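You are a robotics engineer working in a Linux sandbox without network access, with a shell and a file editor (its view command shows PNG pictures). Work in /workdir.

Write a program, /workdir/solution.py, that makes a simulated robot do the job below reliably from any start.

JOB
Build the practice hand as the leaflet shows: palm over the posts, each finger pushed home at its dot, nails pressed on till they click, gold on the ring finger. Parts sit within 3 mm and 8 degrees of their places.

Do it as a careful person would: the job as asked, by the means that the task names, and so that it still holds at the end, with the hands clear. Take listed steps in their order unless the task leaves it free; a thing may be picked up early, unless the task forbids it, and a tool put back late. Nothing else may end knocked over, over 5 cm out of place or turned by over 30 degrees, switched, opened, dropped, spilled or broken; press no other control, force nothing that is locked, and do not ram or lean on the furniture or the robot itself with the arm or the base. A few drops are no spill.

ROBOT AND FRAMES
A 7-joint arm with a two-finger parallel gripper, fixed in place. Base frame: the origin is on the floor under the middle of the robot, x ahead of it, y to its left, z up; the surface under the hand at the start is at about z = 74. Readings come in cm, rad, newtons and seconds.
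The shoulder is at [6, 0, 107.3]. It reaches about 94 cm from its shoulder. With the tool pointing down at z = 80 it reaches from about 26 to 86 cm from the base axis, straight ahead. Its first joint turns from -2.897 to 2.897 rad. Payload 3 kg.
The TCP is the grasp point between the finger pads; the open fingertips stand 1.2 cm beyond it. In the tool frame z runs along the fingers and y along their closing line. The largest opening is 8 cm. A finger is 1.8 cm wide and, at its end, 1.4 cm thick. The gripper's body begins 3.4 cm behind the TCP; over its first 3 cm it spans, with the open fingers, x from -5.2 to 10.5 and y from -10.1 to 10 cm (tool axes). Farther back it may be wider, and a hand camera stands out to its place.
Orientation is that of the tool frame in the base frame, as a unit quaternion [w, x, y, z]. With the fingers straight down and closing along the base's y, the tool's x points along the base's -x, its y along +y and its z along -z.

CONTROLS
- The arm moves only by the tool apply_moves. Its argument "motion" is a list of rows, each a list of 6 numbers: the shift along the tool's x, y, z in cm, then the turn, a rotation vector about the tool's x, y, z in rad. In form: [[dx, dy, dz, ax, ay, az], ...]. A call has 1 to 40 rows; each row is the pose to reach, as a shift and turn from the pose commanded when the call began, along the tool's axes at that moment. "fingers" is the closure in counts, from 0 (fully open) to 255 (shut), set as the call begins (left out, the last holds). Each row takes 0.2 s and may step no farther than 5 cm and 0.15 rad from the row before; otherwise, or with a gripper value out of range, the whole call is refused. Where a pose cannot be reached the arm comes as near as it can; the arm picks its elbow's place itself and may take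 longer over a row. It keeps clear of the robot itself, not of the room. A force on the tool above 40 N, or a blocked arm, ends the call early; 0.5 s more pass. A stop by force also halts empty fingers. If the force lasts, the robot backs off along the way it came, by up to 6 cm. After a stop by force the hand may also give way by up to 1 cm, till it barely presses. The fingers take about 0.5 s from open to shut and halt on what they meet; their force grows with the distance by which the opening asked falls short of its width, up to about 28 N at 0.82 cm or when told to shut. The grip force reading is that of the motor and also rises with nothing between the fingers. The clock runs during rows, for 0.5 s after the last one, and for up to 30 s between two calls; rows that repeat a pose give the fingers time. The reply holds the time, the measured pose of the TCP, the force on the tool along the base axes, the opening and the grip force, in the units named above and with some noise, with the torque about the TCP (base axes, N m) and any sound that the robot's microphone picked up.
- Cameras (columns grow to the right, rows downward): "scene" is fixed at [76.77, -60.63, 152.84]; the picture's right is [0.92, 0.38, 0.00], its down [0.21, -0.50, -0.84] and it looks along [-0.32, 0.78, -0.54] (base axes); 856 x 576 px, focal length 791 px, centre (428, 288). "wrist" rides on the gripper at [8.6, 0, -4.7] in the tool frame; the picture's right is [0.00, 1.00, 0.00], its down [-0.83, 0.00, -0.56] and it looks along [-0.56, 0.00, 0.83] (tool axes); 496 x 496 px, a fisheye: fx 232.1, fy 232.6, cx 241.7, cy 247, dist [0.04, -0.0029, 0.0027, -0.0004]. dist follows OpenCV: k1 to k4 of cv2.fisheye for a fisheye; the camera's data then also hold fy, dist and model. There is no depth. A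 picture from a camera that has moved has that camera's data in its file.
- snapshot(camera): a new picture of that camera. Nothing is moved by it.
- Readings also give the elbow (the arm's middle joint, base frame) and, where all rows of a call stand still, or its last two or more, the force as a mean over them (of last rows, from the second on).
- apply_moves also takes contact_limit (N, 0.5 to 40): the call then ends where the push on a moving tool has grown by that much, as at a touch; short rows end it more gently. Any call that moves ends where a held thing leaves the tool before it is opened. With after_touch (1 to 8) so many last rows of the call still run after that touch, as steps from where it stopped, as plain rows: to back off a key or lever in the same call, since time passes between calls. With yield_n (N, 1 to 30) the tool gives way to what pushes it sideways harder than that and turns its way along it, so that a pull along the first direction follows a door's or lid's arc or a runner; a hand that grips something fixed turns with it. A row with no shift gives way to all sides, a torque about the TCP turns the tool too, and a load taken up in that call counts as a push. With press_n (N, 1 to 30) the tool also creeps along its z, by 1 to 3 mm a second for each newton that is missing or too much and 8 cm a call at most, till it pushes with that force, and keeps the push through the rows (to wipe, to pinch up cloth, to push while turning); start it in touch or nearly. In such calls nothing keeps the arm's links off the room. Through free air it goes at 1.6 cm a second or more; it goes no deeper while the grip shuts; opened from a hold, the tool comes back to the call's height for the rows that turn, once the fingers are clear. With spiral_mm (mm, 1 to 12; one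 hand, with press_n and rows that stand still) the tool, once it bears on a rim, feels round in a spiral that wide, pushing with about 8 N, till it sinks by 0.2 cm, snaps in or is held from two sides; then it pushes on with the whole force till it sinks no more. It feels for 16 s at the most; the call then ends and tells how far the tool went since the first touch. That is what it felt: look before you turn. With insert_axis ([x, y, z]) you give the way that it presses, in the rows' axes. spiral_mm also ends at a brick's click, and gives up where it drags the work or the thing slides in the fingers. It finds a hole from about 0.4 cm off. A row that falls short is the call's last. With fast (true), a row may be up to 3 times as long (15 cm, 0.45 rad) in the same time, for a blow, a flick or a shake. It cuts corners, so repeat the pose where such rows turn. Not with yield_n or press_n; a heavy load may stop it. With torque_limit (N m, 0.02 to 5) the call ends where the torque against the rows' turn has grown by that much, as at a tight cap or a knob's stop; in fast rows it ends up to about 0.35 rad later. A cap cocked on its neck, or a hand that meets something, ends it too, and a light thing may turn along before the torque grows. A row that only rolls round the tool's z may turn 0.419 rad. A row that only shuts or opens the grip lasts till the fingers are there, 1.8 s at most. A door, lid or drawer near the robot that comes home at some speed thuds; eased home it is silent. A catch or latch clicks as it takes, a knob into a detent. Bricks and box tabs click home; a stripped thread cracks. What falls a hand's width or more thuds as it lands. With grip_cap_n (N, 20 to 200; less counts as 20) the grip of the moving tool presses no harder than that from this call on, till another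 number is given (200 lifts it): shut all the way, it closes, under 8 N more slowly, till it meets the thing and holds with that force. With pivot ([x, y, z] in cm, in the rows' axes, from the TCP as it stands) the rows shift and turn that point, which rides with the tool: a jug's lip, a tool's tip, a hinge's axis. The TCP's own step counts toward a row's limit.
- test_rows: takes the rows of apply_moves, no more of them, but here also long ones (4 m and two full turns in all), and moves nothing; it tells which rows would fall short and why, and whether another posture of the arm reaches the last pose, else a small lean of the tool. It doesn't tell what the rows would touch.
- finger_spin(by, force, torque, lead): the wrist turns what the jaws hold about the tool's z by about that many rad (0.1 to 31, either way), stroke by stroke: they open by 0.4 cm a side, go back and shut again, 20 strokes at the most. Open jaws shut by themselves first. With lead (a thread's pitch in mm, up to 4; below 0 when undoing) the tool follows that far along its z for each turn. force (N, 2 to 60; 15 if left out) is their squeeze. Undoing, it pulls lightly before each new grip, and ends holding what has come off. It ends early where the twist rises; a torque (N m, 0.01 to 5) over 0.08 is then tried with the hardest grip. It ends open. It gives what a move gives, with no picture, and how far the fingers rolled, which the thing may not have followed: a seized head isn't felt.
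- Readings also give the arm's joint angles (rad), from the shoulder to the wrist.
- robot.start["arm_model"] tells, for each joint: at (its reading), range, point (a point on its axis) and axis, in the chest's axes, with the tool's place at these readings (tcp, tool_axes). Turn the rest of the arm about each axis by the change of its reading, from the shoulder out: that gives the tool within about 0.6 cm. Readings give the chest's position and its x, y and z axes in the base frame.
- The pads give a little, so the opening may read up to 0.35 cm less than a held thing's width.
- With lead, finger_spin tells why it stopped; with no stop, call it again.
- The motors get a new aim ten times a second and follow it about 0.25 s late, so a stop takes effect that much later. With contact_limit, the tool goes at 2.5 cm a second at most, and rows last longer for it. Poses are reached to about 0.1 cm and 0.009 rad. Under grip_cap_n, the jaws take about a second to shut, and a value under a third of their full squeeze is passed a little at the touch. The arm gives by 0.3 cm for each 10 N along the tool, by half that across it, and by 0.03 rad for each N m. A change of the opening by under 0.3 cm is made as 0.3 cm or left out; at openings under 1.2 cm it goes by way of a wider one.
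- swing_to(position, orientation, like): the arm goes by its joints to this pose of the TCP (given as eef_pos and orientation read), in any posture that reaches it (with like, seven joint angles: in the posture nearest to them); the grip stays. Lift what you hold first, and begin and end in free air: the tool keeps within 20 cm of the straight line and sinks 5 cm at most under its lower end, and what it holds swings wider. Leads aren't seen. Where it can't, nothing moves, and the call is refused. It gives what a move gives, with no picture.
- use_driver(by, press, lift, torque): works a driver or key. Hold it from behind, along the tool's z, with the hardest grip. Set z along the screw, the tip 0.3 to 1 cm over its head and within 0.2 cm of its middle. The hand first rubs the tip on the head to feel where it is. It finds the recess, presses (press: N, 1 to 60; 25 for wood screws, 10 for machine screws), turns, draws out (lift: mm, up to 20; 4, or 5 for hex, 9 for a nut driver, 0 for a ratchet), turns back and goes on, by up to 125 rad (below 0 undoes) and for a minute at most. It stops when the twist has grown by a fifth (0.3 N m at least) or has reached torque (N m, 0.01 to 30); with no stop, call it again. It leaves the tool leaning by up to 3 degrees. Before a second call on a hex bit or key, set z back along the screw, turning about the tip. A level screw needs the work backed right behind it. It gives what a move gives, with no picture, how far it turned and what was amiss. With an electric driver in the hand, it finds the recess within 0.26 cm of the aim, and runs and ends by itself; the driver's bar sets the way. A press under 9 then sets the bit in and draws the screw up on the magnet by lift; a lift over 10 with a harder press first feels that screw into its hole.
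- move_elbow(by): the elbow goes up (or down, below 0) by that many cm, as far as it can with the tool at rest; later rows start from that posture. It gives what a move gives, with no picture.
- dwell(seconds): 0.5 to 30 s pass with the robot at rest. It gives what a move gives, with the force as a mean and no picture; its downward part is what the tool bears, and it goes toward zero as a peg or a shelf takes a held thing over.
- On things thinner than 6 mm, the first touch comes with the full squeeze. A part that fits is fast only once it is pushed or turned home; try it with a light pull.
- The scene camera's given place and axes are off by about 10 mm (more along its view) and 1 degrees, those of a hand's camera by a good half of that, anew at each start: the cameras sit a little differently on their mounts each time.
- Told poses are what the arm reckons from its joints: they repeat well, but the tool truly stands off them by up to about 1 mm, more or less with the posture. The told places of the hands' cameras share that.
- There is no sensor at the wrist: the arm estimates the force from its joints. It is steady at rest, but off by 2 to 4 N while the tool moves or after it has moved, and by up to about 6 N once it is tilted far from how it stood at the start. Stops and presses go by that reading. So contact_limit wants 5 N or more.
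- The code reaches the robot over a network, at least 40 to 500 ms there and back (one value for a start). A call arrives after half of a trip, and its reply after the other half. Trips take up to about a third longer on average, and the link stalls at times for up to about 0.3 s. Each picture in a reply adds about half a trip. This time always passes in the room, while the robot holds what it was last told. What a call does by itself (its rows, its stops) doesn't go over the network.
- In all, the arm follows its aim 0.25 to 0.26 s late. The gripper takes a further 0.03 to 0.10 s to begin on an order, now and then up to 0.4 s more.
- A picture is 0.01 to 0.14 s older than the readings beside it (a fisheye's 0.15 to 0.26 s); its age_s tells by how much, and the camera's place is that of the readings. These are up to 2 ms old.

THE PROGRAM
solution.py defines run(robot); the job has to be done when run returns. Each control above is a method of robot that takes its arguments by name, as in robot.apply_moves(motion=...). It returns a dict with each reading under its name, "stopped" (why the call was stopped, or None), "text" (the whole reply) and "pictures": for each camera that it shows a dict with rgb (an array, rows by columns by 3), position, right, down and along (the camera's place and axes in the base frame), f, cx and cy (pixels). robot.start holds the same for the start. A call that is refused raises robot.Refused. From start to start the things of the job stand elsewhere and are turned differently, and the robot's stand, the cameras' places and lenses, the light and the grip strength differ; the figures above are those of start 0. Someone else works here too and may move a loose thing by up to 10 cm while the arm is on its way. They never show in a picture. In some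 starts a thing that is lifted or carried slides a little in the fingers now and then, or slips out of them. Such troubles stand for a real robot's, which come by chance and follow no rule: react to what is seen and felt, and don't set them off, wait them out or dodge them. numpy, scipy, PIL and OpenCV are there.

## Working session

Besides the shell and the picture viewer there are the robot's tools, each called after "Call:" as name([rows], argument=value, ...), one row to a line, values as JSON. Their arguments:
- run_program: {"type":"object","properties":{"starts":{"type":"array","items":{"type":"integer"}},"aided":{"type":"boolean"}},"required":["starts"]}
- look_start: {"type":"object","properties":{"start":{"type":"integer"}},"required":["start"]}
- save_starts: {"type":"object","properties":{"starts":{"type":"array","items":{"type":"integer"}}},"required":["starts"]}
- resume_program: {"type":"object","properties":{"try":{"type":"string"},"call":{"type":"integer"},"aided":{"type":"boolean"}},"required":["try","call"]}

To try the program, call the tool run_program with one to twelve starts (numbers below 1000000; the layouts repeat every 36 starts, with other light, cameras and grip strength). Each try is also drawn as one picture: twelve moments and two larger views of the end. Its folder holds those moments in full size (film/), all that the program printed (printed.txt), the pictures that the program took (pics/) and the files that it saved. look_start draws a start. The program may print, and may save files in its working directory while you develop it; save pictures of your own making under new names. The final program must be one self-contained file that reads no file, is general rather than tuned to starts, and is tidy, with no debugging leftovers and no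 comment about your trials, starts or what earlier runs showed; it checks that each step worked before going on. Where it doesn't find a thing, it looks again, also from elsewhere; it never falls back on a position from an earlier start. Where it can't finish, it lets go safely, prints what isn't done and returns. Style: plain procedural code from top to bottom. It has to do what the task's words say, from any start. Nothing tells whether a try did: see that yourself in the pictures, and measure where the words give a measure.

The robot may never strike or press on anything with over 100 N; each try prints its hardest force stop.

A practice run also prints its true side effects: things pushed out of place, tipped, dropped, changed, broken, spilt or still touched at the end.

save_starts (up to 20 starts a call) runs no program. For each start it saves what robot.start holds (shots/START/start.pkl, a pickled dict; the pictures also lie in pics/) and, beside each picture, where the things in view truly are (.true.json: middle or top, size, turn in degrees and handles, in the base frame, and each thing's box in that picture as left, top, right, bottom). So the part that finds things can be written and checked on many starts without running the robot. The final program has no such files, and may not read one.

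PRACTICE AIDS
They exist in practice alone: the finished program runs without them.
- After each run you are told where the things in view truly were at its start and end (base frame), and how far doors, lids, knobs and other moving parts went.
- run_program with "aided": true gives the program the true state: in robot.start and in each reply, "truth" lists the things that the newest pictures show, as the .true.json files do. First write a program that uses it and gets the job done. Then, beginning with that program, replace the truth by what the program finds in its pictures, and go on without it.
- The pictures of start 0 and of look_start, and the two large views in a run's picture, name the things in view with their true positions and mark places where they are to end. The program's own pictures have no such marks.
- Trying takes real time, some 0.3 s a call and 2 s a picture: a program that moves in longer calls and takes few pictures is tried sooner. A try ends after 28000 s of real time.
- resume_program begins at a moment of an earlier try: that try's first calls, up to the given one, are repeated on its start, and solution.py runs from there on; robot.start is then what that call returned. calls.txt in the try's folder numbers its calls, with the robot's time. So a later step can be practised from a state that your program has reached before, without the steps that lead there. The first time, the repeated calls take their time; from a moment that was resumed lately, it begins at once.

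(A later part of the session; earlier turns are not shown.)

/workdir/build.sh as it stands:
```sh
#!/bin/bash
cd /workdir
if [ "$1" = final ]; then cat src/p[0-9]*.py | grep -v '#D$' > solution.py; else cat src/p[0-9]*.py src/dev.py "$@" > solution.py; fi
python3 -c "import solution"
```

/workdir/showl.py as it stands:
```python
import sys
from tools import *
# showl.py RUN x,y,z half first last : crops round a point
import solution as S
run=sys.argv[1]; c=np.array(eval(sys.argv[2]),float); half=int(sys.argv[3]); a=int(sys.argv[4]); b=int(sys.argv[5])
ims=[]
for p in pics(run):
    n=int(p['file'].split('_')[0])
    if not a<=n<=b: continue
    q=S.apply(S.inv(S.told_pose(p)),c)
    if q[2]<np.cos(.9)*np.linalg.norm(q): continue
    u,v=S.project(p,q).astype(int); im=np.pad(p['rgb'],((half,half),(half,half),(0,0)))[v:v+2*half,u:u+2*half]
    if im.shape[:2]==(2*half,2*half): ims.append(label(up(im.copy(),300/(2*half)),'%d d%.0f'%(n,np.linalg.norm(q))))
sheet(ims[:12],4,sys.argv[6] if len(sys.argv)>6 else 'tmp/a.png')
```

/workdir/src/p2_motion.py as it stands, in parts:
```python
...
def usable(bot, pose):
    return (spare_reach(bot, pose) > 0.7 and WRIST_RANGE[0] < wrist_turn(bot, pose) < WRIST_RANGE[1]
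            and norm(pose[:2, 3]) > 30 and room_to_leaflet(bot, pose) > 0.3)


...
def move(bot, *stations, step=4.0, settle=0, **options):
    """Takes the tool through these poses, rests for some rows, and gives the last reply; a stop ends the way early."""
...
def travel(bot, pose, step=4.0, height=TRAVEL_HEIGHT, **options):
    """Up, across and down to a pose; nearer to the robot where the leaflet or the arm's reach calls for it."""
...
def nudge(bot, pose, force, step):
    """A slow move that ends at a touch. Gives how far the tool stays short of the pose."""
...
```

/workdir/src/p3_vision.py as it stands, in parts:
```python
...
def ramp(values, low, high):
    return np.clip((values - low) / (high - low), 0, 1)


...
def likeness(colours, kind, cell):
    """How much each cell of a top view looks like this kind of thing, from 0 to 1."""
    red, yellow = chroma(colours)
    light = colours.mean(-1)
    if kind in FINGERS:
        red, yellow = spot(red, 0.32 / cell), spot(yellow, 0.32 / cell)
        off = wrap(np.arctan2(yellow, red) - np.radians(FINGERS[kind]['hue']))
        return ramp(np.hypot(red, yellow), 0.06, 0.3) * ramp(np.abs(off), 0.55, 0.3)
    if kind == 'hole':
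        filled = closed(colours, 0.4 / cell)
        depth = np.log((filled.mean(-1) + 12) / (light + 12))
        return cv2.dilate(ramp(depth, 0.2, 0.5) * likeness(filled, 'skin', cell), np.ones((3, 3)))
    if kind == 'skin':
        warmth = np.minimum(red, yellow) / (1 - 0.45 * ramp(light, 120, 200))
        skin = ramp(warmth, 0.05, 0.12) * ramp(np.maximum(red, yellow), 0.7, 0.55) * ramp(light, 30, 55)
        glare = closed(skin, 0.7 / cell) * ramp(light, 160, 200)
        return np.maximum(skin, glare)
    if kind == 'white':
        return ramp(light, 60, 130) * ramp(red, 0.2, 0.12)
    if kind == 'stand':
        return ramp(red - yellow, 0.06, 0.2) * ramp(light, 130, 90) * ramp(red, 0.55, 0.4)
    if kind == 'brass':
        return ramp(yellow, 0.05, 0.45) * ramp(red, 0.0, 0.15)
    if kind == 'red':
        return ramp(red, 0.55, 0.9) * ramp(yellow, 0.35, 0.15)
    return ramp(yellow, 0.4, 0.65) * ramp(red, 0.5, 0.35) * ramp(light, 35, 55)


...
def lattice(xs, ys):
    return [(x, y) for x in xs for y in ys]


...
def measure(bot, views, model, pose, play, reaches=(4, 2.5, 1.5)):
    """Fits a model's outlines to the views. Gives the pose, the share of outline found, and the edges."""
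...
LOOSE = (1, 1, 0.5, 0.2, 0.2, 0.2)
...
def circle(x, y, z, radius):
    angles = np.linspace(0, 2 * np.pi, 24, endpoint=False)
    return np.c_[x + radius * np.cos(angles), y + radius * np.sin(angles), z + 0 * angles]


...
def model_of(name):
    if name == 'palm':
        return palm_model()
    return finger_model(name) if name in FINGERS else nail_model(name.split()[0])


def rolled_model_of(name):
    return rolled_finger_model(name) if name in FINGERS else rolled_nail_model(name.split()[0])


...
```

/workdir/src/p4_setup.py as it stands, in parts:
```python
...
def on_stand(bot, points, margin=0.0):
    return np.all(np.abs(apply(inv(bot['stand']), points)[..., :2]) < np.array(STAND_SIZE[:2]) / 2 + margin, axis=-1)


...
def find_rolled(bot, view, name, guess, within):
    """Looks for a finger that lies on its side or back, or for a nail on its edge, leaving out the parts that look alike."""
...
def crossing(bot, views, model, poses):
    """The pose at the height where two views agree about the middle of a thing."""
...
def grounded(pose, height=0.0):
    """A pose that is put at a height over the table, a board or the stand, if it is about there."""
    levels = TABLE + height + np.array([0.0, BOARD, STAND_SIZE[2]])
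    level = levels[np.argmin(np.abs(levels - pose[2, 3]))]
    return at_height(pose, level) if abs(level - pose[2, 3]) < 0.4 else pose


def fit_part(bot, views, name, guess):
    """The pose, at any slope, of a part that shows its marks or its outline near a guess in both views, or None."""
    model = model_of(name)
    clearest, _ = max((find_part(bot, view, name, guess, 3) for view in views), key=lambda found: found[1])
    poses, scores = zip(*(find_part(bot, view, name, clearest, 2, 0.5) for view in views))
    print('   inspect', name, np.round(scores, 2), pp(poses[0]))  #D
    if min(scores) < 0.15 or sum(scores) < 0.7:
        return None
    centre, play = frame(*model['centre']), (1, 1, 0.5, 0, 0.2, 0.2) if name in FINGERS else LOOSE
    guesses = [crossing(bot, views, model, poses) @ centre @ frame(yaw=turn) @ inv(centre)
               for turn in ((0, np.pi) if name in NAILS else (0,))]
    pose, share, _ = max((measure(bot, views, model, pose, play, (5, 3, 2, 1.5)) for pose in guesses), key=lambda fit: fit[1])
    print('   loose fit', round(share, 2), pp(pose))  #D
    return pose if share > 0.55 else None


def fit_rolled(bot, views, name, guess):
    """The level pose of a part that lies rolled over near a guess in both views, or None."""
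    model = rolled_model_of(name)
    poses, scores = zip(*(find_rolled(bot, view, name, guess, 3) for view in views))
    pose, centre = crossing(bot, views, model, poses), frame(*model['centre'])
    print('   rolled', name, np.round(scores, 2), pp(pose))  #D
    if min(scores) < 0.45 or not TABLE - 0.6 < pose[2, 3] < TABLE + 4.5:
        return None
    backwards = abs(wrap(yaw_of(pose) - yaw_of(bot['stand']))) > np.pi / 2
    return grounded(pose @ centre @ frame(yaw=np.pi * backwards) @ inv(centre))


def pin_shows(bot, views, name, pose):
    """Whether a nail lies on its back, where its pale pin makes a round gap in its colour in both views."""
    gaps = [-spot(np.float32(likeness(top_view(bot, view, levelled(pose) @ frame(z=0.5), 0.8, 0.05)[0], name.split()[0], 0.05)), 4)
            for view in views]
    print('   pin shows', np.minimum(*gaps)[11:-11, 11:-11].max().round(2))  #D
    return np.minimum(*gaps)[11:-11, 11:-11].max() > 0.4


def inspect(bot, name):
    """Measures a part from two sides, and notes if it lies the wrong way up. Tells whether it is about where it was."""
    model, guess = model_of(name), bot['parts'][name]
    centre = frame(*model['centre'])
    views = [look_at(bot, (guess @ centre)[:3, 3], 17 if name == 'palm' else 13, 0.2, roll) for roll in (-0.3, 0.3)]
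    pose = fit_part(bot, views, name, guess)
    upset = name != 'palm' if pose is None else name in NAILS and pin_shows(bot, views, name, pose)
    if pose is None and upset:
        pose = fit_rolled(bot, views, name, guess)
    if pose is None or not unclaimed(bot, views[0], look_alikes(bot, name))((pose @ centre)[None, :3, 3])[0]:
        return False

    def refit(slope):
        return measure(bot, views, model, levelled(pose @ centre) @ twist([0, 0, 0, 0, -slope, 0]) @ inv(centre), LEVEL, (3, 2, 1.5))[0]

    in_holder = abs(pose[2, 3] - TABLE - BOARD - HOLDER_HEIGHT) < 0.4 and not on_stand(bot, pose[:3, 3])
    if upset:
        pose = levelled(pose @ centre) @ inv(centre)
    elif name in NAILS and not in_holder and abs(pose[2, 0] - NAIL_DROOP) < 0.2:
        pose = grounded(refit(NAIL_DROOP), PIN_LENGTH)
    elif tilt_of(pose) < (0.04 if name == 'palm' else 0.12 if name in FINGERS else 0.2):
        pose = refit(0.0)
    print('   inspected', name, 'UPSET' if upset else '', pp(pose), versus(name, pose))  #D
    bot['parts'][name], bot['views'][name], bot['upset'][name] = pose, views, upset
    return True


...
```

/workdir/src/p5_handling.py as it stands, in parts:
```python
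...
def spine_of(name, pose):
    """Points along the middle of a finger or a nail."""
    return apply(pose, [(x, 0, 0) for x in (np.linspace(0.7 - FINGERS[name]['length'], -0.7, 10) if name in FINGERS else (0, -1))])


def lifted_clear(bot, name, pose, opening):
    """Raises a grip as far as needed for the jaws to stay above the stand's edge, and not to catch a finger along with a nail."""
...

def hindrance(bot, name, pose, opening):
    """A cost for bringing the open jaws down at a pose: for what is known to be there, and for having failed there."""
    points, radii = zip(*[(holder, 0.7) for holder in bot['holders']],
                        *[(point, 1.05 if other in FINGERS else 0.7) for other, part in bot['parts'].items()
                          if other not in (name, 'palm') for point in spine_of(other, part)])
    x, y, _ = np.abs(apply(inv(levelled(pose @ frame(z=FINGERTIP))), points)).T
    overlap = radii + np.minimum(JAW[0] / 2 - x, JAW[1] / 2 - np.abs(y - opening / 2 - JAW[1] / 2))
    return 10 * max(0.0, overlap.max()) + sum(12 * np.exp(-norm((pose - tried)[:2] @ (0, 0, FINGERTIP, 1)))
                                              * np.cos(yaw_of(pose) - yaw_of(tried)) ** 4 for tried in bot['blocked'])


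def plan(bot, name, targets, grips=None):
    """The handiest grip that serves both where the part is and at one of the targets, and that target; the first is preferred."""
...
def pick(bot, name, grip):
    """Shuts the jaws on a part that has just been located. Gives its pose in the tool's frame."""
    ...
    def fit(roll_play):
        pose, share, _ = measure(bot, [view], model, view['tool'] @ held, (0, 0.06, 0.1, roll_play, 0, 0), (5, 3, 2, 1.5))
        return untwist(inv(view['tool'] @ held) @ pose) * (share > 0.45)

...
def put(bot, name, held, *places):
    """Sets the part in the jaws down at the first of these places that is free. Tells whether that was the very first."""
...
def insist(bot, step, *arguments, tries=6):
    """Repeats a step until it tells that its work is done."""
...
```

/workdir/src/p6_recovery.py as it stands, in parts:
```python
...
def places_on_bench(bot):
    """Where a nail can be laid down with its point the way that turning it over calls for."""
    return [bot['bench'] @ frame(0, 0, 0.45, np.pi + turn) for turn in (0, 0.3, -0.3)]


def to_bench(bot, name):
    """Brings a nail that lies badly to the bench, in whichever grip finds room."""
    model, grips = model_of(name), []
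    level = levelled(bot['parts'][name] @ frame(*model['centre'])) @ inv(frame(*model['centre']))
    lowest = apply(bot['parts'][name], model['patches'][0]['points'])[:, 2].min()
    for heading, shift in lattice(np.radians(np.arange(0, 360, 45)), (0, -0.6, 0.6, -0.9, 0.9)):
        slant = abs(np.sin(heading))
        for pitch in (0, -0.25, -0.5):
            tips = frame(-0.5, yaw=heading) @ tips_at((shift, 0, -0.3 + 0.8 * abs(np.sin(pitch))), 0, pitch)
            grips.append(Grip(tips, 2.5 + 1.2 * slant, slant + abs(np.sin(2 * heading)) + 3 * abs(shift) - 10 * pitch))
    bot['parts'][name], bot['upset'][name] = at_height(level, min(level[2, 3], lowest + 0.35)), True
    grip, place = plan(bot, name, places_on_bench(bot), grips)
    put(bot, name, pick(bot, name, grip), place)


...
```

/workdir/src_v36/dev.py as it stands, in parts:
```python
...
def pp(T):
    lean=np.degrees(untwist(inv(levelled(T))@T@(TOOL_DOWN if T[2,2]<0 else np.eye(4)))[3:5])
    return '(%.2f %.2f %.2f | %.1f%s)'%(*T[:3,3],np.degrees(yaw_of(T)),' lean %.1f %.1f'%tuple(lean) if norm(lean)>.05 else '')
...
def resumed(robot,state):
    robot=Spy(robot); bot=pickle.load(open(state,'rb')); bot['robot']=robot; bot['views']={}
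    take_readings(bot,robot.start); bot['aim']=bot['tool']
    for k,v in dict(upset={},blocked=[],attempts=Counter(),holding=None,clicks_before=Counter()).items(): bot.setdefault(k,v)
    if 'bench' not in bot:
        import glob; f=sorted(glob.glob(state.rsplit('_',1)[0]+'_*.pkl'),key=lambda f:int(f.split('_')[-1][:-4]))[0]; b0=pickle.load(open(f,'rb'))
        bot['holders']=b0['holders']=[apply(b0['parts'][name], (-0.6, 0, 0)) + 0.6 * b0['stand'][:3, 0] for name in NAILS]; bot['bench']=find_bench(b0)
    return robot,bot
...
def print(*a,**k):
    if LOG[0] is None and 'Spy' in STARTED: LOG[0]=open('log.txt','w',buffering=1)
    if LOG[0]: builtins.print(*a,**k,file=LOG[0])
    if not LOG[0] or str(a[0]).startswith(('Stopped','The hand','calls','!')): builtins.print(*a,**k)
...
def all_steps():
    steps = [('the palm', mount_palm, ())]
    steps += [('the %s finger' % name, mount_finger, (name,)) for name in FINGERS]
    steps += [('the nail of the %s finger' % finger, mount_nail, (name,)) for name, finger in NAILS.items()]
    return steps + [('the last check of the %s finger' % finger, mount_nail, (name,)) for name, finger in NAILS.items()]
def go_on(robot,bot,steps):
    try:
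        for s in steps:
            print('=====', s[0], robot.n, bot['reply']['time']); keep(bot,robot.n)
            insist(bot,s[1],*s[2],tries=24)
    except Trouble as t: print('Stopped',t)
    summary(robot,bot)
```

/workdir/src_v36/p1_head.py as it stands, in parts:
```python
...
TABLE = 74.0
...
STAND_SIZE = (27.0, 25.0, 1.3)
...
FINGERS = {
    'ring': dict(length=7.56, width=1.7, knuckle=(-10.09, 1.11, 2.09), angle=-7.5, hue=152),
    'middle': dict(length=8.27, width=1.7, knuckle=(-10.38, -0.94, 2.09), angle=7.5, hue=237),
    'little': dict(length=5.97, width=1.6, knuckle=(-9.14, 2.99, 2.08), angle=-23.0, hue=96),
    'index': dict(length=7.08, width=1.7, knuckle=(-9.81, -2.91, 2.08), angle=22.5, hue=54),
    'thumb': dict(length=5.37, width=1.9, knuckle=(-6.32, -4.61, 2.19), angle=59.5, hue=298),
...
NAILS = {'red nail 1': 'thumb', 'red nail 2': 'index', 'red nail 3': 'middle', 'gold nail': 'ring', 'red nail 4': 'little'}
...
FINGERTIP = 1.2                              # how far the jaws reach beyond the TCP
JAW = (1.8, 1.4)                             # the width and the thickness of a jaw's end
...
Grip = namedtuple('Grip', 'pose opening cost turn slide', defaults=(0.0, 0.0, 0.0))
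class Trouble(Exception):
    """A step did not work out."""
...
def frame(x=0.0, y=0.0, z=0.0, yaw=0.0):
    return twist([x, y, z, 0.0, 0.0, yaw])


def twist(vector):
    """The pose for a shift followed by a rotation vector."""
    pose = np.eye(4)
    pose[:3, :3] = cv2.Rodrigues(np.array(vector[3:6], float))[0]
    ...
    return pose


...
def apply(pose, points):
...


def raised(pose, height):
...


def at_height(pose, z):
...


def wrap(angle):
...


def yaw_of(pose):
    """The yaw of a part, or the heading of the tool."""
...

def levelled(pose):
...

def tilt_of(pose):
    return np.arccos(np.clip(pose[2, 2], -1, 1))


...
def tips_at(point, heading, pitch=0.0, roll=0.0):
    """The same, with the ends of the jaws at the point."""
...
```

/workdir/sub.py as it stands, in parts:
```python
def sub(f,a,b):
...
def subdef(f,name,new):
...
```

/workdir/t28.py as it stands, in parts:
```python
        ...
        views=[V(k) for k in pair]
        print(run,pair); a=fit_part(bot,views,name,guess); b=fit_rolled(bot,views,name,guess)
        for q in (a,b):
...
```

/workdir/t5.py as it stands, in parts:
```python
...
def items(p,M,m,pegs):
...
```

```bash
cd /workdir && cat > tmp/e.py <<'E'
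from sub import *
sub('p3_vision.py',"    return ramp(yellow, 0.4, 0.65) * ramp(red, 0.5, 0.35) * ramp(light, 35, 55)",
"    return ramp(yellow - red, 0.15, 0.35) * ramp(yellow, 0.25, 0.5) * ramp(red, 0.5, 0.35) * ramp(red, -0.02, 0.06) * ramp(light, 35, 55)")
sub('p4_setup.py',"    return pose if share > 0.55 else None\n","    return pose if share > (0.7 if name in NAILS else 0.55) else None\n")
subdef('p4_setup.py','fit_rolled','''
def fit_rolled(bot, views, name, guess):
    """The level pose of a part that lies rolled over near a guess in both views, or None."""
    model = rolled_model_of(name)
    poses, scores = zip(*(find_rolled(bot, view, name, guess, 3) for view in views))
    pose, centre = crossing(bot, views, model, poses), frame(*model['centre'])
    print('   rolled', name, np.round(scores, 2), pp(pose))  #D
    if min(scores) < 0.25 or sum(scores) < 0.9 or not TABLE - 0.6 < pose[2, 3] < TABLE + 4.5:
        return None
    if name in NAILS:
        guesses = [pose @ centre @ frame(yaw=turn) @ twist([0, 0, 0, roll, 0, 0]) @ inv(centre)
                   for turn, roll in lattice((0, np.pi), (-1.6, -1.0, 1.0, 1.6))]
        fitted, share, _ = max((measure(bot, views, model_of(name), guess, LOOSE, (8, 5, 3, 2, 1.5)) for guess in guesses),
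                               key=lambda fit: fit[1])
        print('   rolled fit', round(share, 2), pp(fitted))  #D
        return lying_level(fitted, centre) if share > 0.5 else pose
    backwards = abs(wrap(yaw_of(pose) - yaw_of(bot['stand']))) > np.pi / 2
    return grounded(pose @ centre @ frame(yaw=np.pi * backwards) @ inv(centre))
''')
sub('p1_head.py','''def tilt_of(pose):''','''def lying_level(pose, centre):
    """A part's pose made level about its centre, with its length pointing the same way."""
    return frame(*(pose @ centre)[:3, 3], np.arctan2(pose[1, 0], pose[0, 0])) @ inv(centre)


def tilt_of(pose):''')
sub('p4_setup.py',"        pose = levelled(pose @ centre) @ inv(centre)\n","        pose = lying_level(pose, centre)\n")
sub('p6_recovery.py',"level = levelled(bot['parts'][name] @ frame(*model['centre'])) @ inv(frame(*model['centre']))","level = lying_level(bot['parts'][name], frame(*model['centre']))")
E
python3 tmp/e.py 2>&1 || PYTHONPATH=. python3 tmp/e.py; ./build.sh; python3 t28.py; grep -h "loose fit" runs/036*/log.txt | awk '{print $3}' | sort -n | uniq -c | head -20
```

```text
036_start44 (550, 552)
   inspect red nail 4 [0.28 0.54] (57.22 43.74 75.70 | 33.1)
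   loose fit 0.57 (56.78 43.01 75.33 | -127.2 lean 34.7 -13.8)
   rolled red nail 4 [0.78 0.96] (56.45 43.31 74.67 | -139.4)
   rolled fit 0.74 (56.80 43.17 75.07 | 9.0 lean 63.8 29.7)
  centre [57.11 43.68 74.86] (56.66 43.30 74.66 | -140.0)
546 0.74 [56.7 43.3 75.9]
548 0.83 [57.2 43.1 75.9]
550 0.73 [56.3 43.5 75.9]
552 0.96 [57.  43.3 75.9]
554 0.96 [57.  43.7 75.9]
556 0.84 [57.2 43.2 75.9]
036_start62 (522, 524)
   inspect gold nail [0.41 0.24] (32.49 30.56 76.60 | -116.8)
   rolled gold nail [0.94 0.52] (32.96 32.00 76.52 | 55.2)
   rolled fit 0.81 (32.71 31.78 76.82 | 146.8 lean 33.6 -82.0)
  centre [32.7  31.32 76.38] (32.97 31.86 76.18 | 62.5)
527 0.54 [32.7 31.5 75.9]
529 0.0 
531 0.0 
533 0.36 [32.5 31.5 75.9]
535 0.0 
537 0.0 
539 0.0 
541 0.43 [32.5 31.3 75.9]
543 0.0 
546 0.0 
548 0.0 
550 0.0 
552 0.55 [32.7 31.6 75.9]
      1 0.7
      1 0.73
      1 0.76
      1 0.81
      1 0.84
      1 0.86
      1 0.87
      1 0.88
      2 0.89
      2 0.9
      1 0.91
      3 0.92
      3 0.93
      4 0.94
     10 0.95
     14 0.96
      6 0.97
      8 0.98
      8 0.99
     23 1.0
```

```bash
cd /workdir && grep -h -B1 -A2 "loose fit 0\.[0-8]" runs/0[123]*/log.txt | grep -A3 "inspect .*nail" | cut -c1-120 | grep -v "^--" | head -70
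```

```text
   inspect gold nail 0.78 (70.84 27.66 75.70 | -142.4)
   loose fit 0.87 (71.56 28.22 75.93 | 38.6 lean -3.4 -2.7)
   inspected gold nail 0.85 (71.57 28.22 75.91 | 38.7) err (-0.11 0.04 -0.09 | 1.7)
   plan gold nail cost 0.0 turn 0 (-0.20 0.00 1.03 | -0.0) 0
   inspect gold nail 0.8 (84.80 26.26 75.70 | -140.0)
   loose fit 0.84 (85.50 26.81 75.86 | 40.6 lean 1.2 -0.7)
   inspected gold nail 0.82 (85.50 26.81 75.86 | 40.7) err (0.04 -0.02 -0.14 | -0.3)
   plan gold nail cost 5.0 turn -5 (-0.28 0.00 1.17 | 180.0 lean 0.0 24.0) 0
   inspect gold nail [0.84 0.85] (76.15 21.91 75.05 | -47.3)
   loose fit 0.87 (76.22 21.88 74.97 | -47.5 lean 8.4 -6.7)
   pin shows 0.67
   inspected gold nail UPSET (76.19 21.88 74.90 | -47.5) err (-1.17 -0.01 0.00 | -179.5)
   inspect gold nail [0.72 0.8 ] (68.55 17.81 75.70 | 36.6)
   loose fit 0.86 (68.42 17.87 76.09 | 41.7 lean 3.7 -3.1)
   pin shows -0.0
   inspected gold nail  (68.40 17.86 76.10 | 41.9) err (0.01 -0.06 0.10 | 0.9)
   inspect red nail 2 [0.72 0.7 ] (54.55 18.29 75.70 | -49.0)
   loose fit 0.81 (54.88 18.18 75.03 | -53.1 lean -1.2 -14.4)
   pin shows -0.0
   inspected red nail 2  (54.88 18.18 75.10 | -52.5 lean -0.1 -14.0) err (0.04 -0.01 0.40 | 0.5 lean -0.1 -14.0)
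   inspect red nail 2 [0.73 0.68] (54.69 18.29 75.14 | -52.2)
   loose fit 0.78 (54.88 18.15 75.09 | -53.1 lean -3.2 -12.5)
   pin shows -0.0
   inspected red nail 2  (54.88 18.16 75.10 | -52.5 lean -0.2 -14.0) err (0.06 -0.02 0.40 | 0.5 lean -0.2 -14.0)
   inspect red nail 4 [0.47 0.39] (44.46 46.38 76.87 | -147.0)
   loose fit 0.67 (45.45 47.30 76.40 | 99.6 lean 41.0 -72.6)
   pin shows 0.12
   inspected red nail 4  (45.45 47.30 76.40 | 99.6 lean 41.0 -72.6) err (-0.93 0.52 1.00 | 166.6 lean 41.0 -72.6)
   inspect red nail 2 [0.83 0.87] (54.24 16.30 75.10 | -28.3)
   loose fit 0.84 (54.29 16.26 75.07 | -28.3 lean 2.2 -7.0)
   pin shows -0.0
   inspected red nail 2  (54.23 16.22 75.10 | -31.4 lean 0.8 -14.0) err (-0.01 -0.26 0.60 | -6.4 lean 0.8 -14.0)
   inspect red nail 2 [0.76 0.79] (51.97 17.47 74.19 | 154.0)
   loose fit 0.86 (52.33 17.31 75.07 | -25.6 lean 1.6 -6.6)
   pin shows -0.0
   inspected red nail 2  (52.27 17.28 75.10 | -28.4 lean 0.7 -14.0) err (-0.00 -0.21 0.60 | -6.4 lean 0.7 -14.0)
   inspect red nail 2 [0.76 0.78] (56.41 17.95 75.10 | 111.1)
   loose fit 0.39 (55.76 18.44 77.95 | -32.5 lean -4.0 -53.3)
   search red nail 2 0.79 (56.37 17.92 75.70 | 109.2)
   inspect red nail 2 [0.79 0.78] (56.20 18.05 75.70 | 110.5)
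   loose fit 0.43 (55.30 18.09 77.63 | 145.4 lean 7.2 52.3)
   search red nail 2 0.77 (56.41 17.87 75.70 | 108.8)
   inspect red nail 2 [0.78 0.79] (56.20 18.07 75.70 | 111.0)
   loose fit 0.44 (55.89 17.81 78.30 | -38.3 lean -4.1 -48.0)
   search red nail 2 0.79 (56.40 17.85 75.70 | 108.1)
! the red nail 2 is not to be found
   inspect red nail 2 [0.78 0.79] (56.20 18.07 75.70 | 110.9)
   loose fit 0.42 (55.31 18.13 77.54 | 146.7 lean 7.0 51.5)
   search red nail 2 0.77 (56.41 17.90 75.70 | 108.4)
   inspect red nail 2 [0.79 0.79] (56.21 18.06 75.70 | 111.7)
   loose fit 0.43 (55.36 18.11 77.66 | 144.9 lean 7.0 52.7)
   search red nail 2 0.79 (56.41 17.87 75.70 | 108.5)
   inspect red nail 2 [0.77 0.8 ] (56.18 18.05 75.70 | 110.6)
   loose fit 0.44 (55.30 18.08 77.67 | 145.6 lean 7.5 52.2)
   search red nail 2 0.78 (56.37 17.88 75.70 | 109.0)
   inspect red nail 2 [0.85 0.85] (71.85 14.11 75.70 | 33.7)
   loose fit 0.88 (71.64 14.14 76.15 | 39.0 lean 0.2 1.0)
   pin shows -0.0
   inspected red nail 2  (71.64 14.14 76.16 | 39.1) 
   inspect red nail 2 [0.82 0.82] (66.06 22.71 75.10 | 107.3)
   loose fit 0.76 (66.07 22.61 75.10 | 112.2 lean 17.0 -11.3)
   pin shows -0.0
   inspected red nail 2  (66.12 22.63 75.10 | 109.4 lean 0.7 -14.0) 
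   inspect gold nail [0.77 0.79] (69.53 24.66 75.70 | -136.5)
   loose fit 0.84 (70.15 25.34 76.06 | 45.8 lean -3.0 -1.2)
   pin shows -0.0
   inspected gold nail  (70.15 25.34 76.05 | 45.8) 
   inspect gold nail [0.79 0.75] (57.12 28.52 75.70 | 38.0)
   loose fit 0.86 (57.02 28.55 75.99 | 42.4 lean 1.9 -0.3)
   pin shows -0.0
```

```bash
cd /workdir && python3 - <<'E'
from sub import *
sub('p4_setup.py',"share > (0.7 if name in NAILS else 0.55)","share > (0.65 if name in NAILS else 0.55)")
E
sed -n 478,490p runs/036_start44/calls.txt | cut -c1-150; cat src/exp18.py src/exp17.py; sed -n 455,470p runs/036_start62/calls.txt | cut -c1-120
```

```text
478 940.6 s apply_moves
479 942.0 s apply_moves
480 943.7 s apply_moves
481 946.8 s apply_moves
482 948.1 s apply_moves
483 949.5 s apply_moves
484 953.3 s apply_moves
485 953.6 s snapshot
486 957.0 s apply_moves
487 957.3 s snapshot
488 961.4 s apply_moves
489 961.7 s snapshot
490 965.2 s apply_moves
def run(robot):
    robot,bot=resumed(robot,'/workdir/runs/036_start62/state_434.pkl')
    name='gold nail'; mount_finger(bot,'ring'); locate(bot,name)
    grip,_=plan(bot,name,[bed_on_hand(bot,name)]); held=pick(bot,name,grip)
    go(bot, raised(bot['aim'], PIN_LENGTH + 0.3), step=0.3)
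    bed=hover_over_hole(bot,name,held); go(bot, raised(bed, 2.0) @ inv(held), step=0.8)
    def where(): return offset(bot['tool']@held,bed)[:3].round(2)
    def spiral(x,y,n=8,mm=4):
        place=bed@frame(x,y); go(bot,raised(place,.9)@inv(held),step=.3); go(bot,raised(place,.65)@inv(held),step=.3); t=bot['reply']['time']
        r=send(bot,[bot['aim']]*3,press_n=n,spiral_mm=mm); bot['aim']=bot['tool']
        print('! spiral',x,y,n,where(),r['force'],r['width'],round(r['time']-t,1),r['stopped'],'|',[l for l in r['text'].split('\n') if 'spiral' in l or 'felt' in l or 'touch' in l][:2])
        go(bot,raised(bot['tool'],.9),step=.3)
    for axis in (0,1):
        out=[]
        for d in (0,.1,-.1,.2,-.2,.3,-.3,.4,-.4,0):
            place=bed@frame(*np.roll((d,0),axis)); go(bot,raised(place,.8)@inv(held),step=.3); feel(bot,place@inv(held),4); out.append(where().tolist()); go(bot,raised(place,.8)@inv(held),step=.3)
        print('! line',axis,out)
        if axis==0: bed=hover_over_hole(bot,name,held); go(bot, raised(bed, 2.0) @ inv(held), step=0.8)
    hover_over_hole(bot,name,held)
def run(robot):
    robot,bot=resumed(robot,'/workdir/runs/013_start24/state_161.pkl')
    print(list(bot))
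    move(bot,raised(bot['tool'],4))
    go_on(robot,bot,all_steps()[4:5])
455 901.8 s apply_moves
456 903.1 s apply_moves
457 904.6 s apply_moves
458 906.2 s apply_moves
459 907.5 s apply_moves
460 909.0 s apply_moves
461 912.2 s apply_moves
462 912.5 s snapshot
463 916.2 s apply_moves
464 916.5 s snapshot
465 920.1 s apply_moves
466 920.4 s snapshot
467 923.7 s apply_moves
468 923.9 s snapshot
469 927.9 s apply_moves
470 928.1 s snapshot
```

```bash
cd /workdir && cat > src/exp19.py <<'E'
def run(robot):
    robot,bot=resumed(robot,'/workdir/runs/036_start44/state_466.pkl')
    bot['parts']['red nail 4']=frame(53.64,36.74,75.7,.6)
    go_on(robot,bot,all_steps()[10:11])
E
./build.sh src/exp19.py
```

```text
(no output)
```

Call:
resume_program(try="036_start44", call=483)

```text
start 44: the program ran to its end; ended at 1629 s after 342 calls; force stops 0; side effects: none; picture: runs/039_start44/film.png
truly, at the start (base frame, cm): practice stand middle [40.8, 45.5, 76.2], turned -45.0 degrees; practice palm middle [60.6, 29.7, 75.9], turned -44.0 degrees; practice ring finger middle [11.8, 73.6, 75.4], turned -12.0 degrees; practice thumb middle [16.2, 72.4, 75.4], turned -19.0 degrees; practice middle finger middle [20.3, 71.3, 75.4], turned -15.0 degrees; practice little finger middle [24.2, 70.2, 75.4], turned -10.0 degrees; practice index finger middle [35.0, 62.4, 74.8], turned 127.0 degrees; practice nail middle [62.2, 17.3, 76.0], turned -44.0 degrees; practice nail middle [64.8, 19.8, 76.0], turned -44.0 degrees; practice nail middle [67.3, 22.4, 76.0], turned -44.0 degrees; practice nail middle [69.8, 25.0, 76.0], turned -44.0 degrees; practice nail middle [72.3, 27.5, 76.0], turned -44.0 degrees; palm board middle [62.5, 27.8, 75.0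], turned -44.0 degrees
truly, at the end (base frame, cm): practice stand middle [40.8, 45.6, 76.2], turned -45.0 degrees; practice palm middle [43.3, 48.1, 76.7], turned -45.0 degrees; practice thumb middle [45.4, 41.2, 76.1], turned 14.0 degrees; practice index finger middle [39.3, 39.3, 76.1], turned -22.0 degrees; practice nail middle [46.0, 38.9, 76.6], turned 17.0 degrees; practice nail middle [38.0, 36.3, 76.6], turned -23.0 degrees; practice nail middle [57.2, 43.4, 74.4], turned -42.0 degrees; palm board middle [62.5, 27.9, 75.0], turned -44.0 degrees; practice hand leaflet middle [61.6, 65.0, 87.3], turned -39.0 degrees
Stopped the jaws did not get the red nail 4
calls 342 pics 99 sim 1628.7 real 971
```

```bash
cd /workdir && grep -v "elbow\|hand 0\|finger little" runs/039_start44/log.txt | cut -c1-170 | head -70
```

```text
===== the nail of the little finger 0 949.5
   inspect red nail 4 [0. 0.] (53.64 36.74 75.70 | 34.4)
   rolled red nail 4 [0. 0.] (53.64 36.74 75.70 | 34.4)
   search red nail 4 0.64 (57.20 43.66 75.70 | 34.3)
   inspect red nail 4 [0.23 0.51] (55.47 43.39 75.70 | -151.9)
   loose fit 0.59 (56.69 43.78 73.43 | -157.9 lean 22.7 22.0)
   rolled red nail 4 [0.76 0.97] (56.46 43.37 74.61 | -141.5)
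   rolled fit 0.74 (56.79 43.27 74.92 | 8.4 lean 61.3 30.6)
   inspected red nail 4 UPSET (56.64 43.39 74.50 | -140.3) 
   plan red nail 4 cost 59.4 own 1.8 turn 0 slide 0.0 (0.10 -0.00 0.90 | 180.0) [True, False, False]
   gripped red nail 4 0.0 (-0.00 0.00 -1.15 | 0.1 lean -0.0 0.1)
Trying again: the jaws did not get the red nail 4
   inspect red nail 4 [0.29 0.68] (56.69 42.76 74.50 | -123.0)
   loose fit 0.57 (56.59 42.72 75.24 | -125.4 lean 40.7 -4.9)
   rolled red nail 4 [0.82 0.98] (57.27 43.99 74.56 | 41.5)
   rolled fit 0.76 (56.50 43.10 74.62 | -134.7 lean -61.2 -1.7)
   inspected red nail 4 UPSET (56.63 42.98 74.51 | -133.0) 
   plan red nail 4 cost 63.1 own 2.7 turn 0 slide 0.0 (-1.40 0.00 0.90 | 180.0) [True, False, False]
   gripped red nail 4 0.0 (0.02 0.03 -1.13 | -0.1 lean 0.0 -0.1)
Trying again: the jaws did not get the red nail 4
   inspect red nail 4 [0.29 0.71] (56.10 43.32 74.51 | -140.9)
   loose fit 0.58 (56.59 43.55 73.42 | -145.0 lean 13.5 26.2)
   rolled red nail 4 [0.84 0.97] (57.22 43.97 74.53 | 43.5)
   rolled fit 0.74 (56.51 43.11 74.64 | -132.5 lean -59.9 0.1)
   inspected red nail 4 UPSET (56.64 43.00 74.54 | -132.6) 
   plan red nail 4 cost 66.3 own 2.7 turn 0 slide 0.0 (0.40 -0.00 0.90 | 180.0) [True, False, False]
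   gripped red nail 4 0.0 (-0.01 -0.00 -1.10 | 0.0 lean -0.3 0.0)
Trying again: the jaws did not get the red nail 4
   inspect red nail 4 [0.29 0.7 ] (56.69 42.89 74.54 | -129.1)
   loose fit 0.57 (56.59 42.72 75.22 | -125.8 lean 36.3 -4.4)
   rolled red nail 4 [0.81 0.97] (56.36 43.18 74.44 | -136.2)
   rolled fit 0.76 (56.52 43.10 74.60 | -133.5 lean -58.7 -0.7)
   inspected red nail 4 UPSET (56.64 42.99 74.50 | -132.8) 
   plan red nail 4 cost 75.0 own 0.0 turn 0 slide 0.0 (-0.50 0.00 0.90 | 180.0) [True, False, False]
   gripped red nail 4 0.0 (0.03 -0.04 -1.15 | 0.1 lean -0.1 -0.2)
Trying again: the jaws did not get the red nail 4
   inspect red nail 4 [0.28 0.72] (56.09 43.17 74.50 | -139.1)
   loose fit 0.57 (56.59 43.57 73.29 | -143.3 lean 10.4 25.0)
   rolled red nail 4 [0.87 0.97] (57.26 44.05 74.46 | 43.6)
   rolled fit 0.78 (56.53 43.13 74.55 | -134.3 lean -57.3 -1.5)
   inspected red nail 4 UPSET (56.65 43.01 74.45 | -133.0) 
   plan red nail 4 cost 84.2 own 2.7 turn 0 slide 0.0 (-1.40 0.00 0.90 | 180.0) [True, False, False]
   gripped red nail 4 0.0 (-0.02 -0.02 -1.23 | -0.1 lean 0.3 0.2)
Trying again: the jaws did not get the red nail 4
   inspect red nail 4 [0.28 0.73] (56.74 42.82 74.45 | -119.9)
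   loose fit 0.61 (57.25 43.94 74.44 | 21.8 lean 61.9 20.9)
   rolled red nail 4 [0.83 0.97] (57.28 44.05 74.42 | 42.9)
   rolled fit 0.77 (56.54 43.13 74.57 | -133.9 lean -57.0 -0.8)
   inspected red nail 4 UPSET (56.67 43.02 74.48 | -133.1) 
   plan red nail 4 cost 88.4 own 2.7 turn 0 slide 0.0 (0.40 -0.00 0.90 | 180.0) [True, False, False]
   gripped red nail 4 0.0 (0.05 0.04 -1.14 | 0.1 lean 0.0 -0.1)
Trying again: the jaws did not get the red nail 4
   inspect red nail 4 [0.58 0.91] (56.54 42.81 74.48 | -127.6)
   loose fit 0.9 (56.72 42.91 74.40 | -133.4 lean -31.8 -4.2)
   pin shows 0.65
   inspected red nail 4 UPSET (56.80 42.85 74.33 | -131.1) 
   plan red nail 4 cost 100.4 own 1.8 turn 0 slide 0.0 (-1.10 0.00 0.90 | 180.0) [True, False, False]
   gripped red nail 4 0.0 (0.00 0.03 -1.30 | -0.1 lean -0.1 -0.0)
Trying again: the jaws did not get the red nail 4
   inspect red nail 4 [0.71 0.9 ] (56.68 42.82 74.33 | -126.6)
   loose fit 0.91 (56.72 42.90 74.45 | -136.3 lean -28.0 -7.7)
   pin shows 0.68
   inspected red nail 4 UPSET (56.80 42.85 74.35 | -132.7) 
   plan red nail 4 cost 103.7 own 2.7 turn 0 slide 0.0 (0.40 -0.00 0.90 | 180.0) [True, False, False]
   gripped red nail 4 0.0 (-0.04 -0.03 -1.27 | 0.1 lean -0.2 0.1)
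Trying again: the jaws did not get the red nail 4
   inspect red nail 4 [0.69 0.89] (56.66 42.79 74.35 | -126.9)
   loose fit 0.88 (56.73 42.90 74.47 | -137.8 lean -28.2 -10.0)
   pin shows 0.64
   inspected red nail 4 UPSET (56.82 42.85 74.35 | -132.9) 
```

```bash
cd /workdir && cat > tmp/e.py <<'E'
from sub import *
subdef('p6_recovery.py','to_bench','''
def drag_out(bot, name):
    """Sets the shut jaws lightly on a nail that they cannot get around, and drags it towards open ground."""
    middle = apply(bot['parts'][name], model_of(name)['centre'])
    palm = [(apply(bot['parts']['palm'], (x, 0, 0)), radius) for x, radius in ((-6.5, 4.3), (-1.5, 3.0), (1.5, 3.0))]
    points, radii = (np.array(column) for column in zip(*palm, *obstacles(bot, name)))

    def room(way):
        spots = middle + np.outer((1.5, 3.0), way)
        beyond_edge = np.max(np.abs(apply(inv(bot['stand']), spots)[:, :2]) - np.array(STAND_SIZE[:2]) / 2, axis=1)
        gaps = np.min(norm(spots[:, None, :2] - points[:, :2], axis=2) - radii, axis=1)
        return np.minimum(gaps, -beyond_edge if on_stand(bot, middle) else beyond_edge).sum()

    way = max(circle(0, 0, 0, 1) @ bot['stand'][:3, :3].T, key=room)
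    square = frame(*middle, yaw_of(bot['stand']))
    aside = np.clip(2 * way @ square[:3, :2], -1, 1) * (JAW[0] / 2 - 0.35, JAW[1] - 0.35)
    poses = [square @ tips_at((*aside, 0), heading, pitch) for pitch, heading in lattice((0, -0.25, -0.5), (0, np.pi))]
    over = next((pose for pose in poses if usable(bot, pose)), None)
    if over is None:
        raise Trouble('the %s cannot be reached' % name)
    travel(bot, raised(over, 2.0), fingers=255)
    nudge(bot, raised(over, -0.6), 5, 0.1)
    print('   dragging', name, way.round(2), pp(inv(square) @ bot['tool'] @ frame(z=FINGERTIP)), bot['reply']['force'])  #D
    move(bot, frame(*3.0 * way) @ bot['aim'], step=0.2, press_n=4)
    print('   dragged', pp(inv(square) @ bot['tool'] @ frame(z=FINGERTIP)), bot['reply']['force'])  #D
    bot['aim'] = bot['tool']
    move(bot, raised(bot['tool'], 3.0), step=1.0)
    bot['parts'][name], bot['blocked'] = frame(*1.8 * way) @ bot['parts'][name], []


def to_bench(bot, name):
    """Brings a nail that lies badly to the bench, in whichever grip finds room."""
    model, grips = model_of(name), []
    level = lying_level(bot['parts'][name], frame(*model['centre']))
    lowest = apply(bot['parts'][name], model['patches'][0]['points'])[:, 2].min()
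    for heading, shift in lattice(np.radians(np.arange(0, 360, 45)), (0, -0.6, 0.6, -0.9, 0.9)):
        slant = abs(np.sin(heading))
        for pitch in (0, -0.25, -0.5):
            tips = frame(-0.5, yaw=heading) @ tips_at((shift, 0, -0.3 + 0.8 * abs(np.sin(pitch))), 0, pitch)
            grips.append(Grip(tips, 2.5 + 1.2 * slant, slant + abs(np.sin(2 * heading)) + 3 * abs(shift) - 10 * pitch))
    bot['parts'][name], bot['upset'][name] = at_height(level, min(level[2, 3], lowest + 0.35)), True
    grip, place = plan(bot, name, places_on_bench(bot), grips)
    start = bot['parts'][name] @ grip.pose
    if len(bot['blocked']) > 2 or lifted_clear(bot, name, start, grip.opening)[2, 3] > start[2, 3] + 0.3:
        drag_out(bot, name)
    else:
        put(bot, name, pick(bot, name, grip), place)
''')
subdef('p5_handling.py','hindrance','''
def obstacles(bot, name):
    """The holders and the small parts other than this one, as discs: pairs of a point and a radius."""
    return [(holder, 0.7) for holder in bot['holders']] + [
        (point, 1.05 if other in FINGERS else 0.7)
        for other, part in bot['parts'].items() if other not in (name, 'palm') for point in spine_of(other, part)]


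def hindrance(bot, name, pose, opening):
    """A cost for bringing the open jaws down at a pose: for what is known to be there, and for having failed there."""
    points, radii = zip(*obstacles(bot, name))
    x, y, _ = np.abs(apply(inv(levelled(pose @ frame(z=FINGERTIP))), points)).T
    overlap = radii + np.minimum(JAW[0] / 2 - x, JAW[1] / 2 - np.abs(y - opening / 2 - JAW[1] / 2))
    return 10 * max(0.0, overlap.max()) + sum(12 * np.exp(-norm((pose - tried)[:2] @ (0, 0, FINGERTIP, 1)))
                                              * np.cos(yaw_of(pose) - yaw_of(tried)) ** 4 for tried in bot['blocked'])
''')
sub('dev.py',"insist(bot,s[1],*s[2],tries=24)","insist(bot,s[1],*s[2],tries=tries)")
sub('dev.py',"def go_on(robot,bot,steps):","def go_on(robot,bot,steps,tries=24):")
E
PYTHONPATH=. python3 tmp/e.py; sed -i 's/all_steps()\[10:11\])/all_steps()[10:11],10)/' src/exp19.py; ./build.sh src/exp19.py
```

```text
(no output)
```

Call:
resume_program(try="036_start44", call=483)

```text
start 44: the program ran to its end; ended at 1263 s after 146 calls; force stops 0; side effects: none; picture: runs/040_start44/film.png
truly, at the start (base frame, cm): practice stand middle [40.8, 45.5, 76.2], turned -45.0 degrees; practice palm middle [60.6, 29.7, 75.9], turned -44.0 degrees; practice ring finger middle [11.8, 73.6, 75.4], turned -12.0 degrees; practice thumb middle [16.2, 72.4, 75.4], turned -19.0 degrees; practice middle finger middle [20.3, 71.3, 75.4], turned -15.0 degrees; practice little finger middle [24.2, 70.2, 75.4], turned -10.0 degrees; practice index finger middle [35.0, 62.4, 74.8], turned 127.0 degrees; practice nail middle [62.2, 17.3, 76.0], turned -44.0 degrees; practice nail middle [64.8, 19.8, 76.0], turned -44.0 degrees; practice nail middle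 [67.3, 22.4, 76.0], turned -44.0 degrees; practice nail middle [69.8, 25.0, 76.0], turned -44.0 degrees; practice nail middle [72.3, 27.5, 76.0], turned -44.0 degrees; palm board middle [62.5, 27.8, 75.0], turned -44.0 degrees
truly, at the end (base frame, cm): practice stand middle [40.8, 45.6, 76.2], turned -45.0 degrees; practice palm middle [43.3, 48.0, 76.7], turned -45.0 degrees; practice thumb middle [45.4, 41.2, 76.1], turned 14.0 degrees; practice index finger middle [39.3, 39.3, 76.1], turned -22.0 degrees; practice nail middle [46.0, 38.9, 76.6], turned 17.0 degrees; practice nail middle [58.1, 43.5, 74.4], turned 127.0 degrees; palm board middle [63.5, 26.3, 75.0], turned -48.0 degrees; practice hand leaflet middle [61.6, 65.0, 87.3], turned -39.0 degrees
Stopped the jaws did not get the red nail 4
calls 146 pics 48 sim 1263.2 real 419
```

```bash
cd /workdir && grep -v "elbow\|hand 0\|finger little" runs/040_start44/log.txt | cut -c1-190 | head -120;  python3 showl.py 040_start44 57.7,43.0,74.5 60 0 9999 tmp/a.png
```

```text
===== the nail of the little finger 0 949.5
   inspect red nail 4 [0. 0.] (53.64 36.74 75.70 | 34.4)
   rolled red nail 4 [0. 0.] (53.64 36.74 75.70 | 34.4)
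   search red nail 4 0.8 (56.23 42.99 75.70 | -145.7)
   inspect red nail 4 [0.27 0.53] (57.20 43.74 75.70 | 30.0)
   loose fit 0.56 (57.62 43.86 74.58 | 19.1 lean 37.9 18.8)
   rolled red nail 4 [0.81 0.97] (57.41 44.10 74.62 | 38.4)
   rolled fit 0.81 (56.79 43.25 74.95 | 9.2 lean 61.2 29.8)
   inspected red nail 4 UPSET (56.64 43.37 74.52 | -140.4) 
   plan red nail 4 cost 58.2 own 1.8 turn 0 slide 0.0 (0.10 -0.00 0.90 | 180.0) [True, False, False]
      #16 {'contact_limit': 5} [57.87, 43.04, 76.7] F [0.4, -0.3, 2.7] w 0.0 row 16: changed by as much as was asked; 
      #17 {'contact_limit': 5} [57.85, 43.03, 76.69] F [0.4, -0.4, 2.2] w 0.0 row 4: changed by as much as was asked;  
   dragging red nail 4 [ 0.71 -0.7   0.  ] (0.01 -1.04 0.77 | -0.0 lean -0.0 -0.1) [0.4, -0.4, 2.2]
   dragged (0.06 -3.96 -0.11 | -0.0 lean 0.0 -0.3) [-1.0, 2.2, 3.1]
   inspect red nail 4 [0.8  0.71] (57.20 42.83 74.52 | -131.4)
   loose fit 1.0 (57.44 42.90 74.46 | -126.6 lean 23.2 -12.6)
   pin shows -0.0
   inspected red nail 4  (57.32 42.91 74.50 | -134.7 lean 2.0 -13.9) 
   plan red nail 4 cost 55.7 own 4.7 turn 10 slide 0.0 (-0.15 -0.00 1.14 | 180.0 lean 0.0 -15.0) [True]
   confirm red nail 4 0.56 (-0.10 -0.04 0.00 | -3.5)
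   gripped red nail 4 0.0 (-0.04 0.02 -0.83 | -0.1 lean -0.2 0.4)
Trying again: the jaws did not get the red nail 4
   inspect red nail 4 [0.77 0.69] (57.15 42.83 74.61 | -130.0)
   loose fit 0.96 (57.42 42.89 74.51 | -125.0 lean 25.3 -13.6)
   pin shows -0.0
   inspected red nail 4  (57.29 42.90 74.50 | -134.4 lean 2.3 -13.8) 
   plan red nail 4 cost 73.9 own 2.7 turn 0 slide 0.0 (0.40 -0.00 0.90 | 180.0) [True, False, False]
      #44 {'contact_limit': 5} [58.53, 42.55, 76.2] F [1.3, -0.4, 2.5] w 0.0 row 21: changed by as much as was asked; 
      #45 {'contact_limit': 5} [58.5, 42.58, 76.2] F [2.1, -0.3, 2.0] w 0.0 row 4: changed by as much as was asked;  
   dragging red nail 4 [ 0.71 -0.7   0.  ] (-0.01 -1.10 0.48 | 0.1 lean -0.0 -0.1) [2.1, -0.3, 2.0]
   dragged (0.01 -4.05 -0.51 | 0.1 lean -0.0 -0.1) [-1.7, 3.2, 3.3]
   inspect red nail 4 [0.67 0.75] (57.46 42.79 74.32 | -133.8)
   loose fit 0.99 (57.62 42.88 74.49 | -132.9 lean 2.9 -15.0)
   pin shows -0.0
   inspected red nail 4  (57.62 42.89 74.50 | -133.9 lean 0.2 -14.0) 
   plan red nail 4 cost 54.1 own 3.5 turn 0 slide 0.0 (-0.15 -0.00 1.14 | 180.0 lean 0.0 -15.0) [True]
   confirm red nail 4 0.75 (-0.03 0.00 0.00 | -0.2)
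   gripped red nail 4 0.0 (-0.01 -0.00 -0.99 | -0.0 lean -0.1 -0.1)
Trying again: the jaws did not get the red nail 4
   inspect red nail 4 [0.67 0.68] (57.37 42.77 74.49 | -132.5)
   loose fit 0.99 (57.59 42.84 74.53 | -133.9 lean 0.7 -16.3)
   pin shows -0.0
   inspected red nail 4  (57.60 42.85 74.50 | -133.6 lean -0.1 -14.0) 
   plan red nail 4 cost 74.2 own 2.7 turn 0 slide 0.0 (0.40 -0.00 0.90 | 180.0) [True, False, False]
      #72 {'contact_limit': 5} [58.8, 42.58, 76.19] F [1.4, -0.5, 1.8] w 0.0 row 20: changed by as much as was asked; 
      #73 {'contact_limit': 5} [58.79, 42.57, 76.18] F [1.5, -0.4, 2.1] w 0.0 row 4: changed by as much as was asked;  
   dragging red nail 4 [ 0.71 -0.7   0.  ] (-0.00 -1.05 0.46 | -0.2 lean 0.0 0.1) [1.5, -0.4, 2.1]
   dragged (0.02 -4.03 -0.46 | -0.2 lean 0.0 0.1) [0.6, 0.5, 1.6]
   inspect red nail 4 [0.76 0.7 ] (57.36 43.10 74.32 | -149.7)
   loose fit 0.99 (57.52 43.09 74.47 | -139.7 lean 23.2 -13.4)
   pin shows -0.0
   inspected red nail 4  (57.40 43.10 74.50 | -148.7 lean 2.2 -13.9) 
   plan red nail 4 cost 55.1 own 4.7 turn 10 slide 0.0 (-0.15 -0.00 1.14 | 180.0 lean 0.0 -15.0) [True]
   confirm red nail 4 0.58 (-0.20 -0.03 0.00 | -2.8)
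   gripped red nail 4 0.0 (0.00 0.02 -0.88 | 0.0 lean 0.0 -0.2)
Trying again: the jaws did not get the red nail 4
   inspect red nail 4 [0.71 0.66] (57.17 43.00 74.59 | -147.9)
   loose fit 0.99 (57.53 43.07 74.49 | -138.9 lean 23.2 -13.7)
   pin shows -0.0
   inspected red nail 4  (57.45 43.10 74.50 | -147.8 lean 2.2 -13.9) 
   plan red nail 4 cost 90.8 own 6.8 turn 0 slide 0.0 (-0.52 0.00 1.14 | -0.0 lean 0.0 28.6) [True, False, False]
      #100 {'contact_limit': 5} [58.79, 42.66, 76.17] F [1.3, 0.4, 2.8] w 0.0 row 20: changed by as much as was asked; 
      #101 {'contact_limit': 5} [58.79, 42.65, 76.18] F [1.1, 0.0, 2.5] w 0.0 row 4: changed by as much as was asked;  
   dragging red nail 4 [ 0.71 -0.7   0.  ] (-0.00 -1.13 0.46 | 0.1 lean -0.2 0.1) [1.1, 0.0, 2.5]
   dragged (-0.01 -4.12 -0.48 | 0.1 lean -0.2 0.1) [1.2, 0.7, 1.0]
   inspect red nail 4 [0.59 0.79] (57.68 42.61 74.32 | -132.8)
   loose fit 0.95 (57.82 42.77 74.48 | -141.5 lean -24.1 -14.0)
   pin shows -0.0
   inspected red nail 4  (57.83 42.65 74.50 | -133.6 lean -2.0 -13.9) 
   plan red nail 4 cost 56.1 own 4.1 turn -5 slide 0.0 (-0.15 -0.00 1.14 | 180.0 lean 0.0 -15.0) [True]
   confirm red nail 4 0.58 (-0.09 -0.07 0.00 | -0.5)
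   gripped red nail 4 0.0 (-0.04 -0.01 -1.02 | 0.1 lean -0.1 -0.4)
Trying again: the jaws did not get the red nail 4
   inspect red nail 4 [0.55 0.73] (57.49 42.56 74.47 | -134.3)
   loose fit 0.93 (57.81 42.78 74.43 | -141.6 lean -25.0 -13.7)
   pin shows -0.0
   inspected red nail 4  (57.82 42.79 74.50 | -135.5 lean -1.5 -14.0) 
   plan red nail 4 cost 74.4 own 2.7 turn 0 slide 0.0 (0.40 -0.00 0.90 | 180.0) [True, False, False]
      #128 {'contact_limit': 5} [58.97, 42.49, 76.18] F [1.0, 0.3, 2.4] w 0.0 row 18: changed by as much as was asked; 
      #129 {'contact_limit': 5} [58.99, 42.52, 76.18] F [1.1, 0.6, 2.8] w 0.0 row 5: changed by as much as was asked;  
   dragging red nail 4 [ 0.71 -0.7   0.  ] (-0.00 -1.01 0.46 | 0.2) [1.1, 0.6, 2.8]
   dragged (-0.00 -3.86 -0.50 | 0.2) [-3.7, 2.9, 5.1]
   inspect red nail 4 [0.74 0.7 ] (57.39 43.14 74.32 | -151.1)
   loose fit 1.0 (57.56 43.14 74.47 | -141.0 lean 24.2 -13.7)
   pin shows -0.0
   inspected red nail 4  (57.58 43.16 74.50 | -147.0 lean 1.5 -14.0) 
   plan red nail 4 cost 57.2 own 4.7 turn 10 slide 0.0 (-0.15 -0.00 1.14 | 180.0 lean 0.0 -15.0) [True]
   confirm red nail 4 0.54 (0.05 -0.12 0.00 | -7.7)
   gripped red nail 4 0.0 (-0.01 -0.06 -0.99 | 0.2 lean -0.1 0.2)
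Trying again: the jaws did not get the red nail 4
Stopped the jaws did not get the red nail 4
calls 146 pics 48 sim 1263.2 real 419
```

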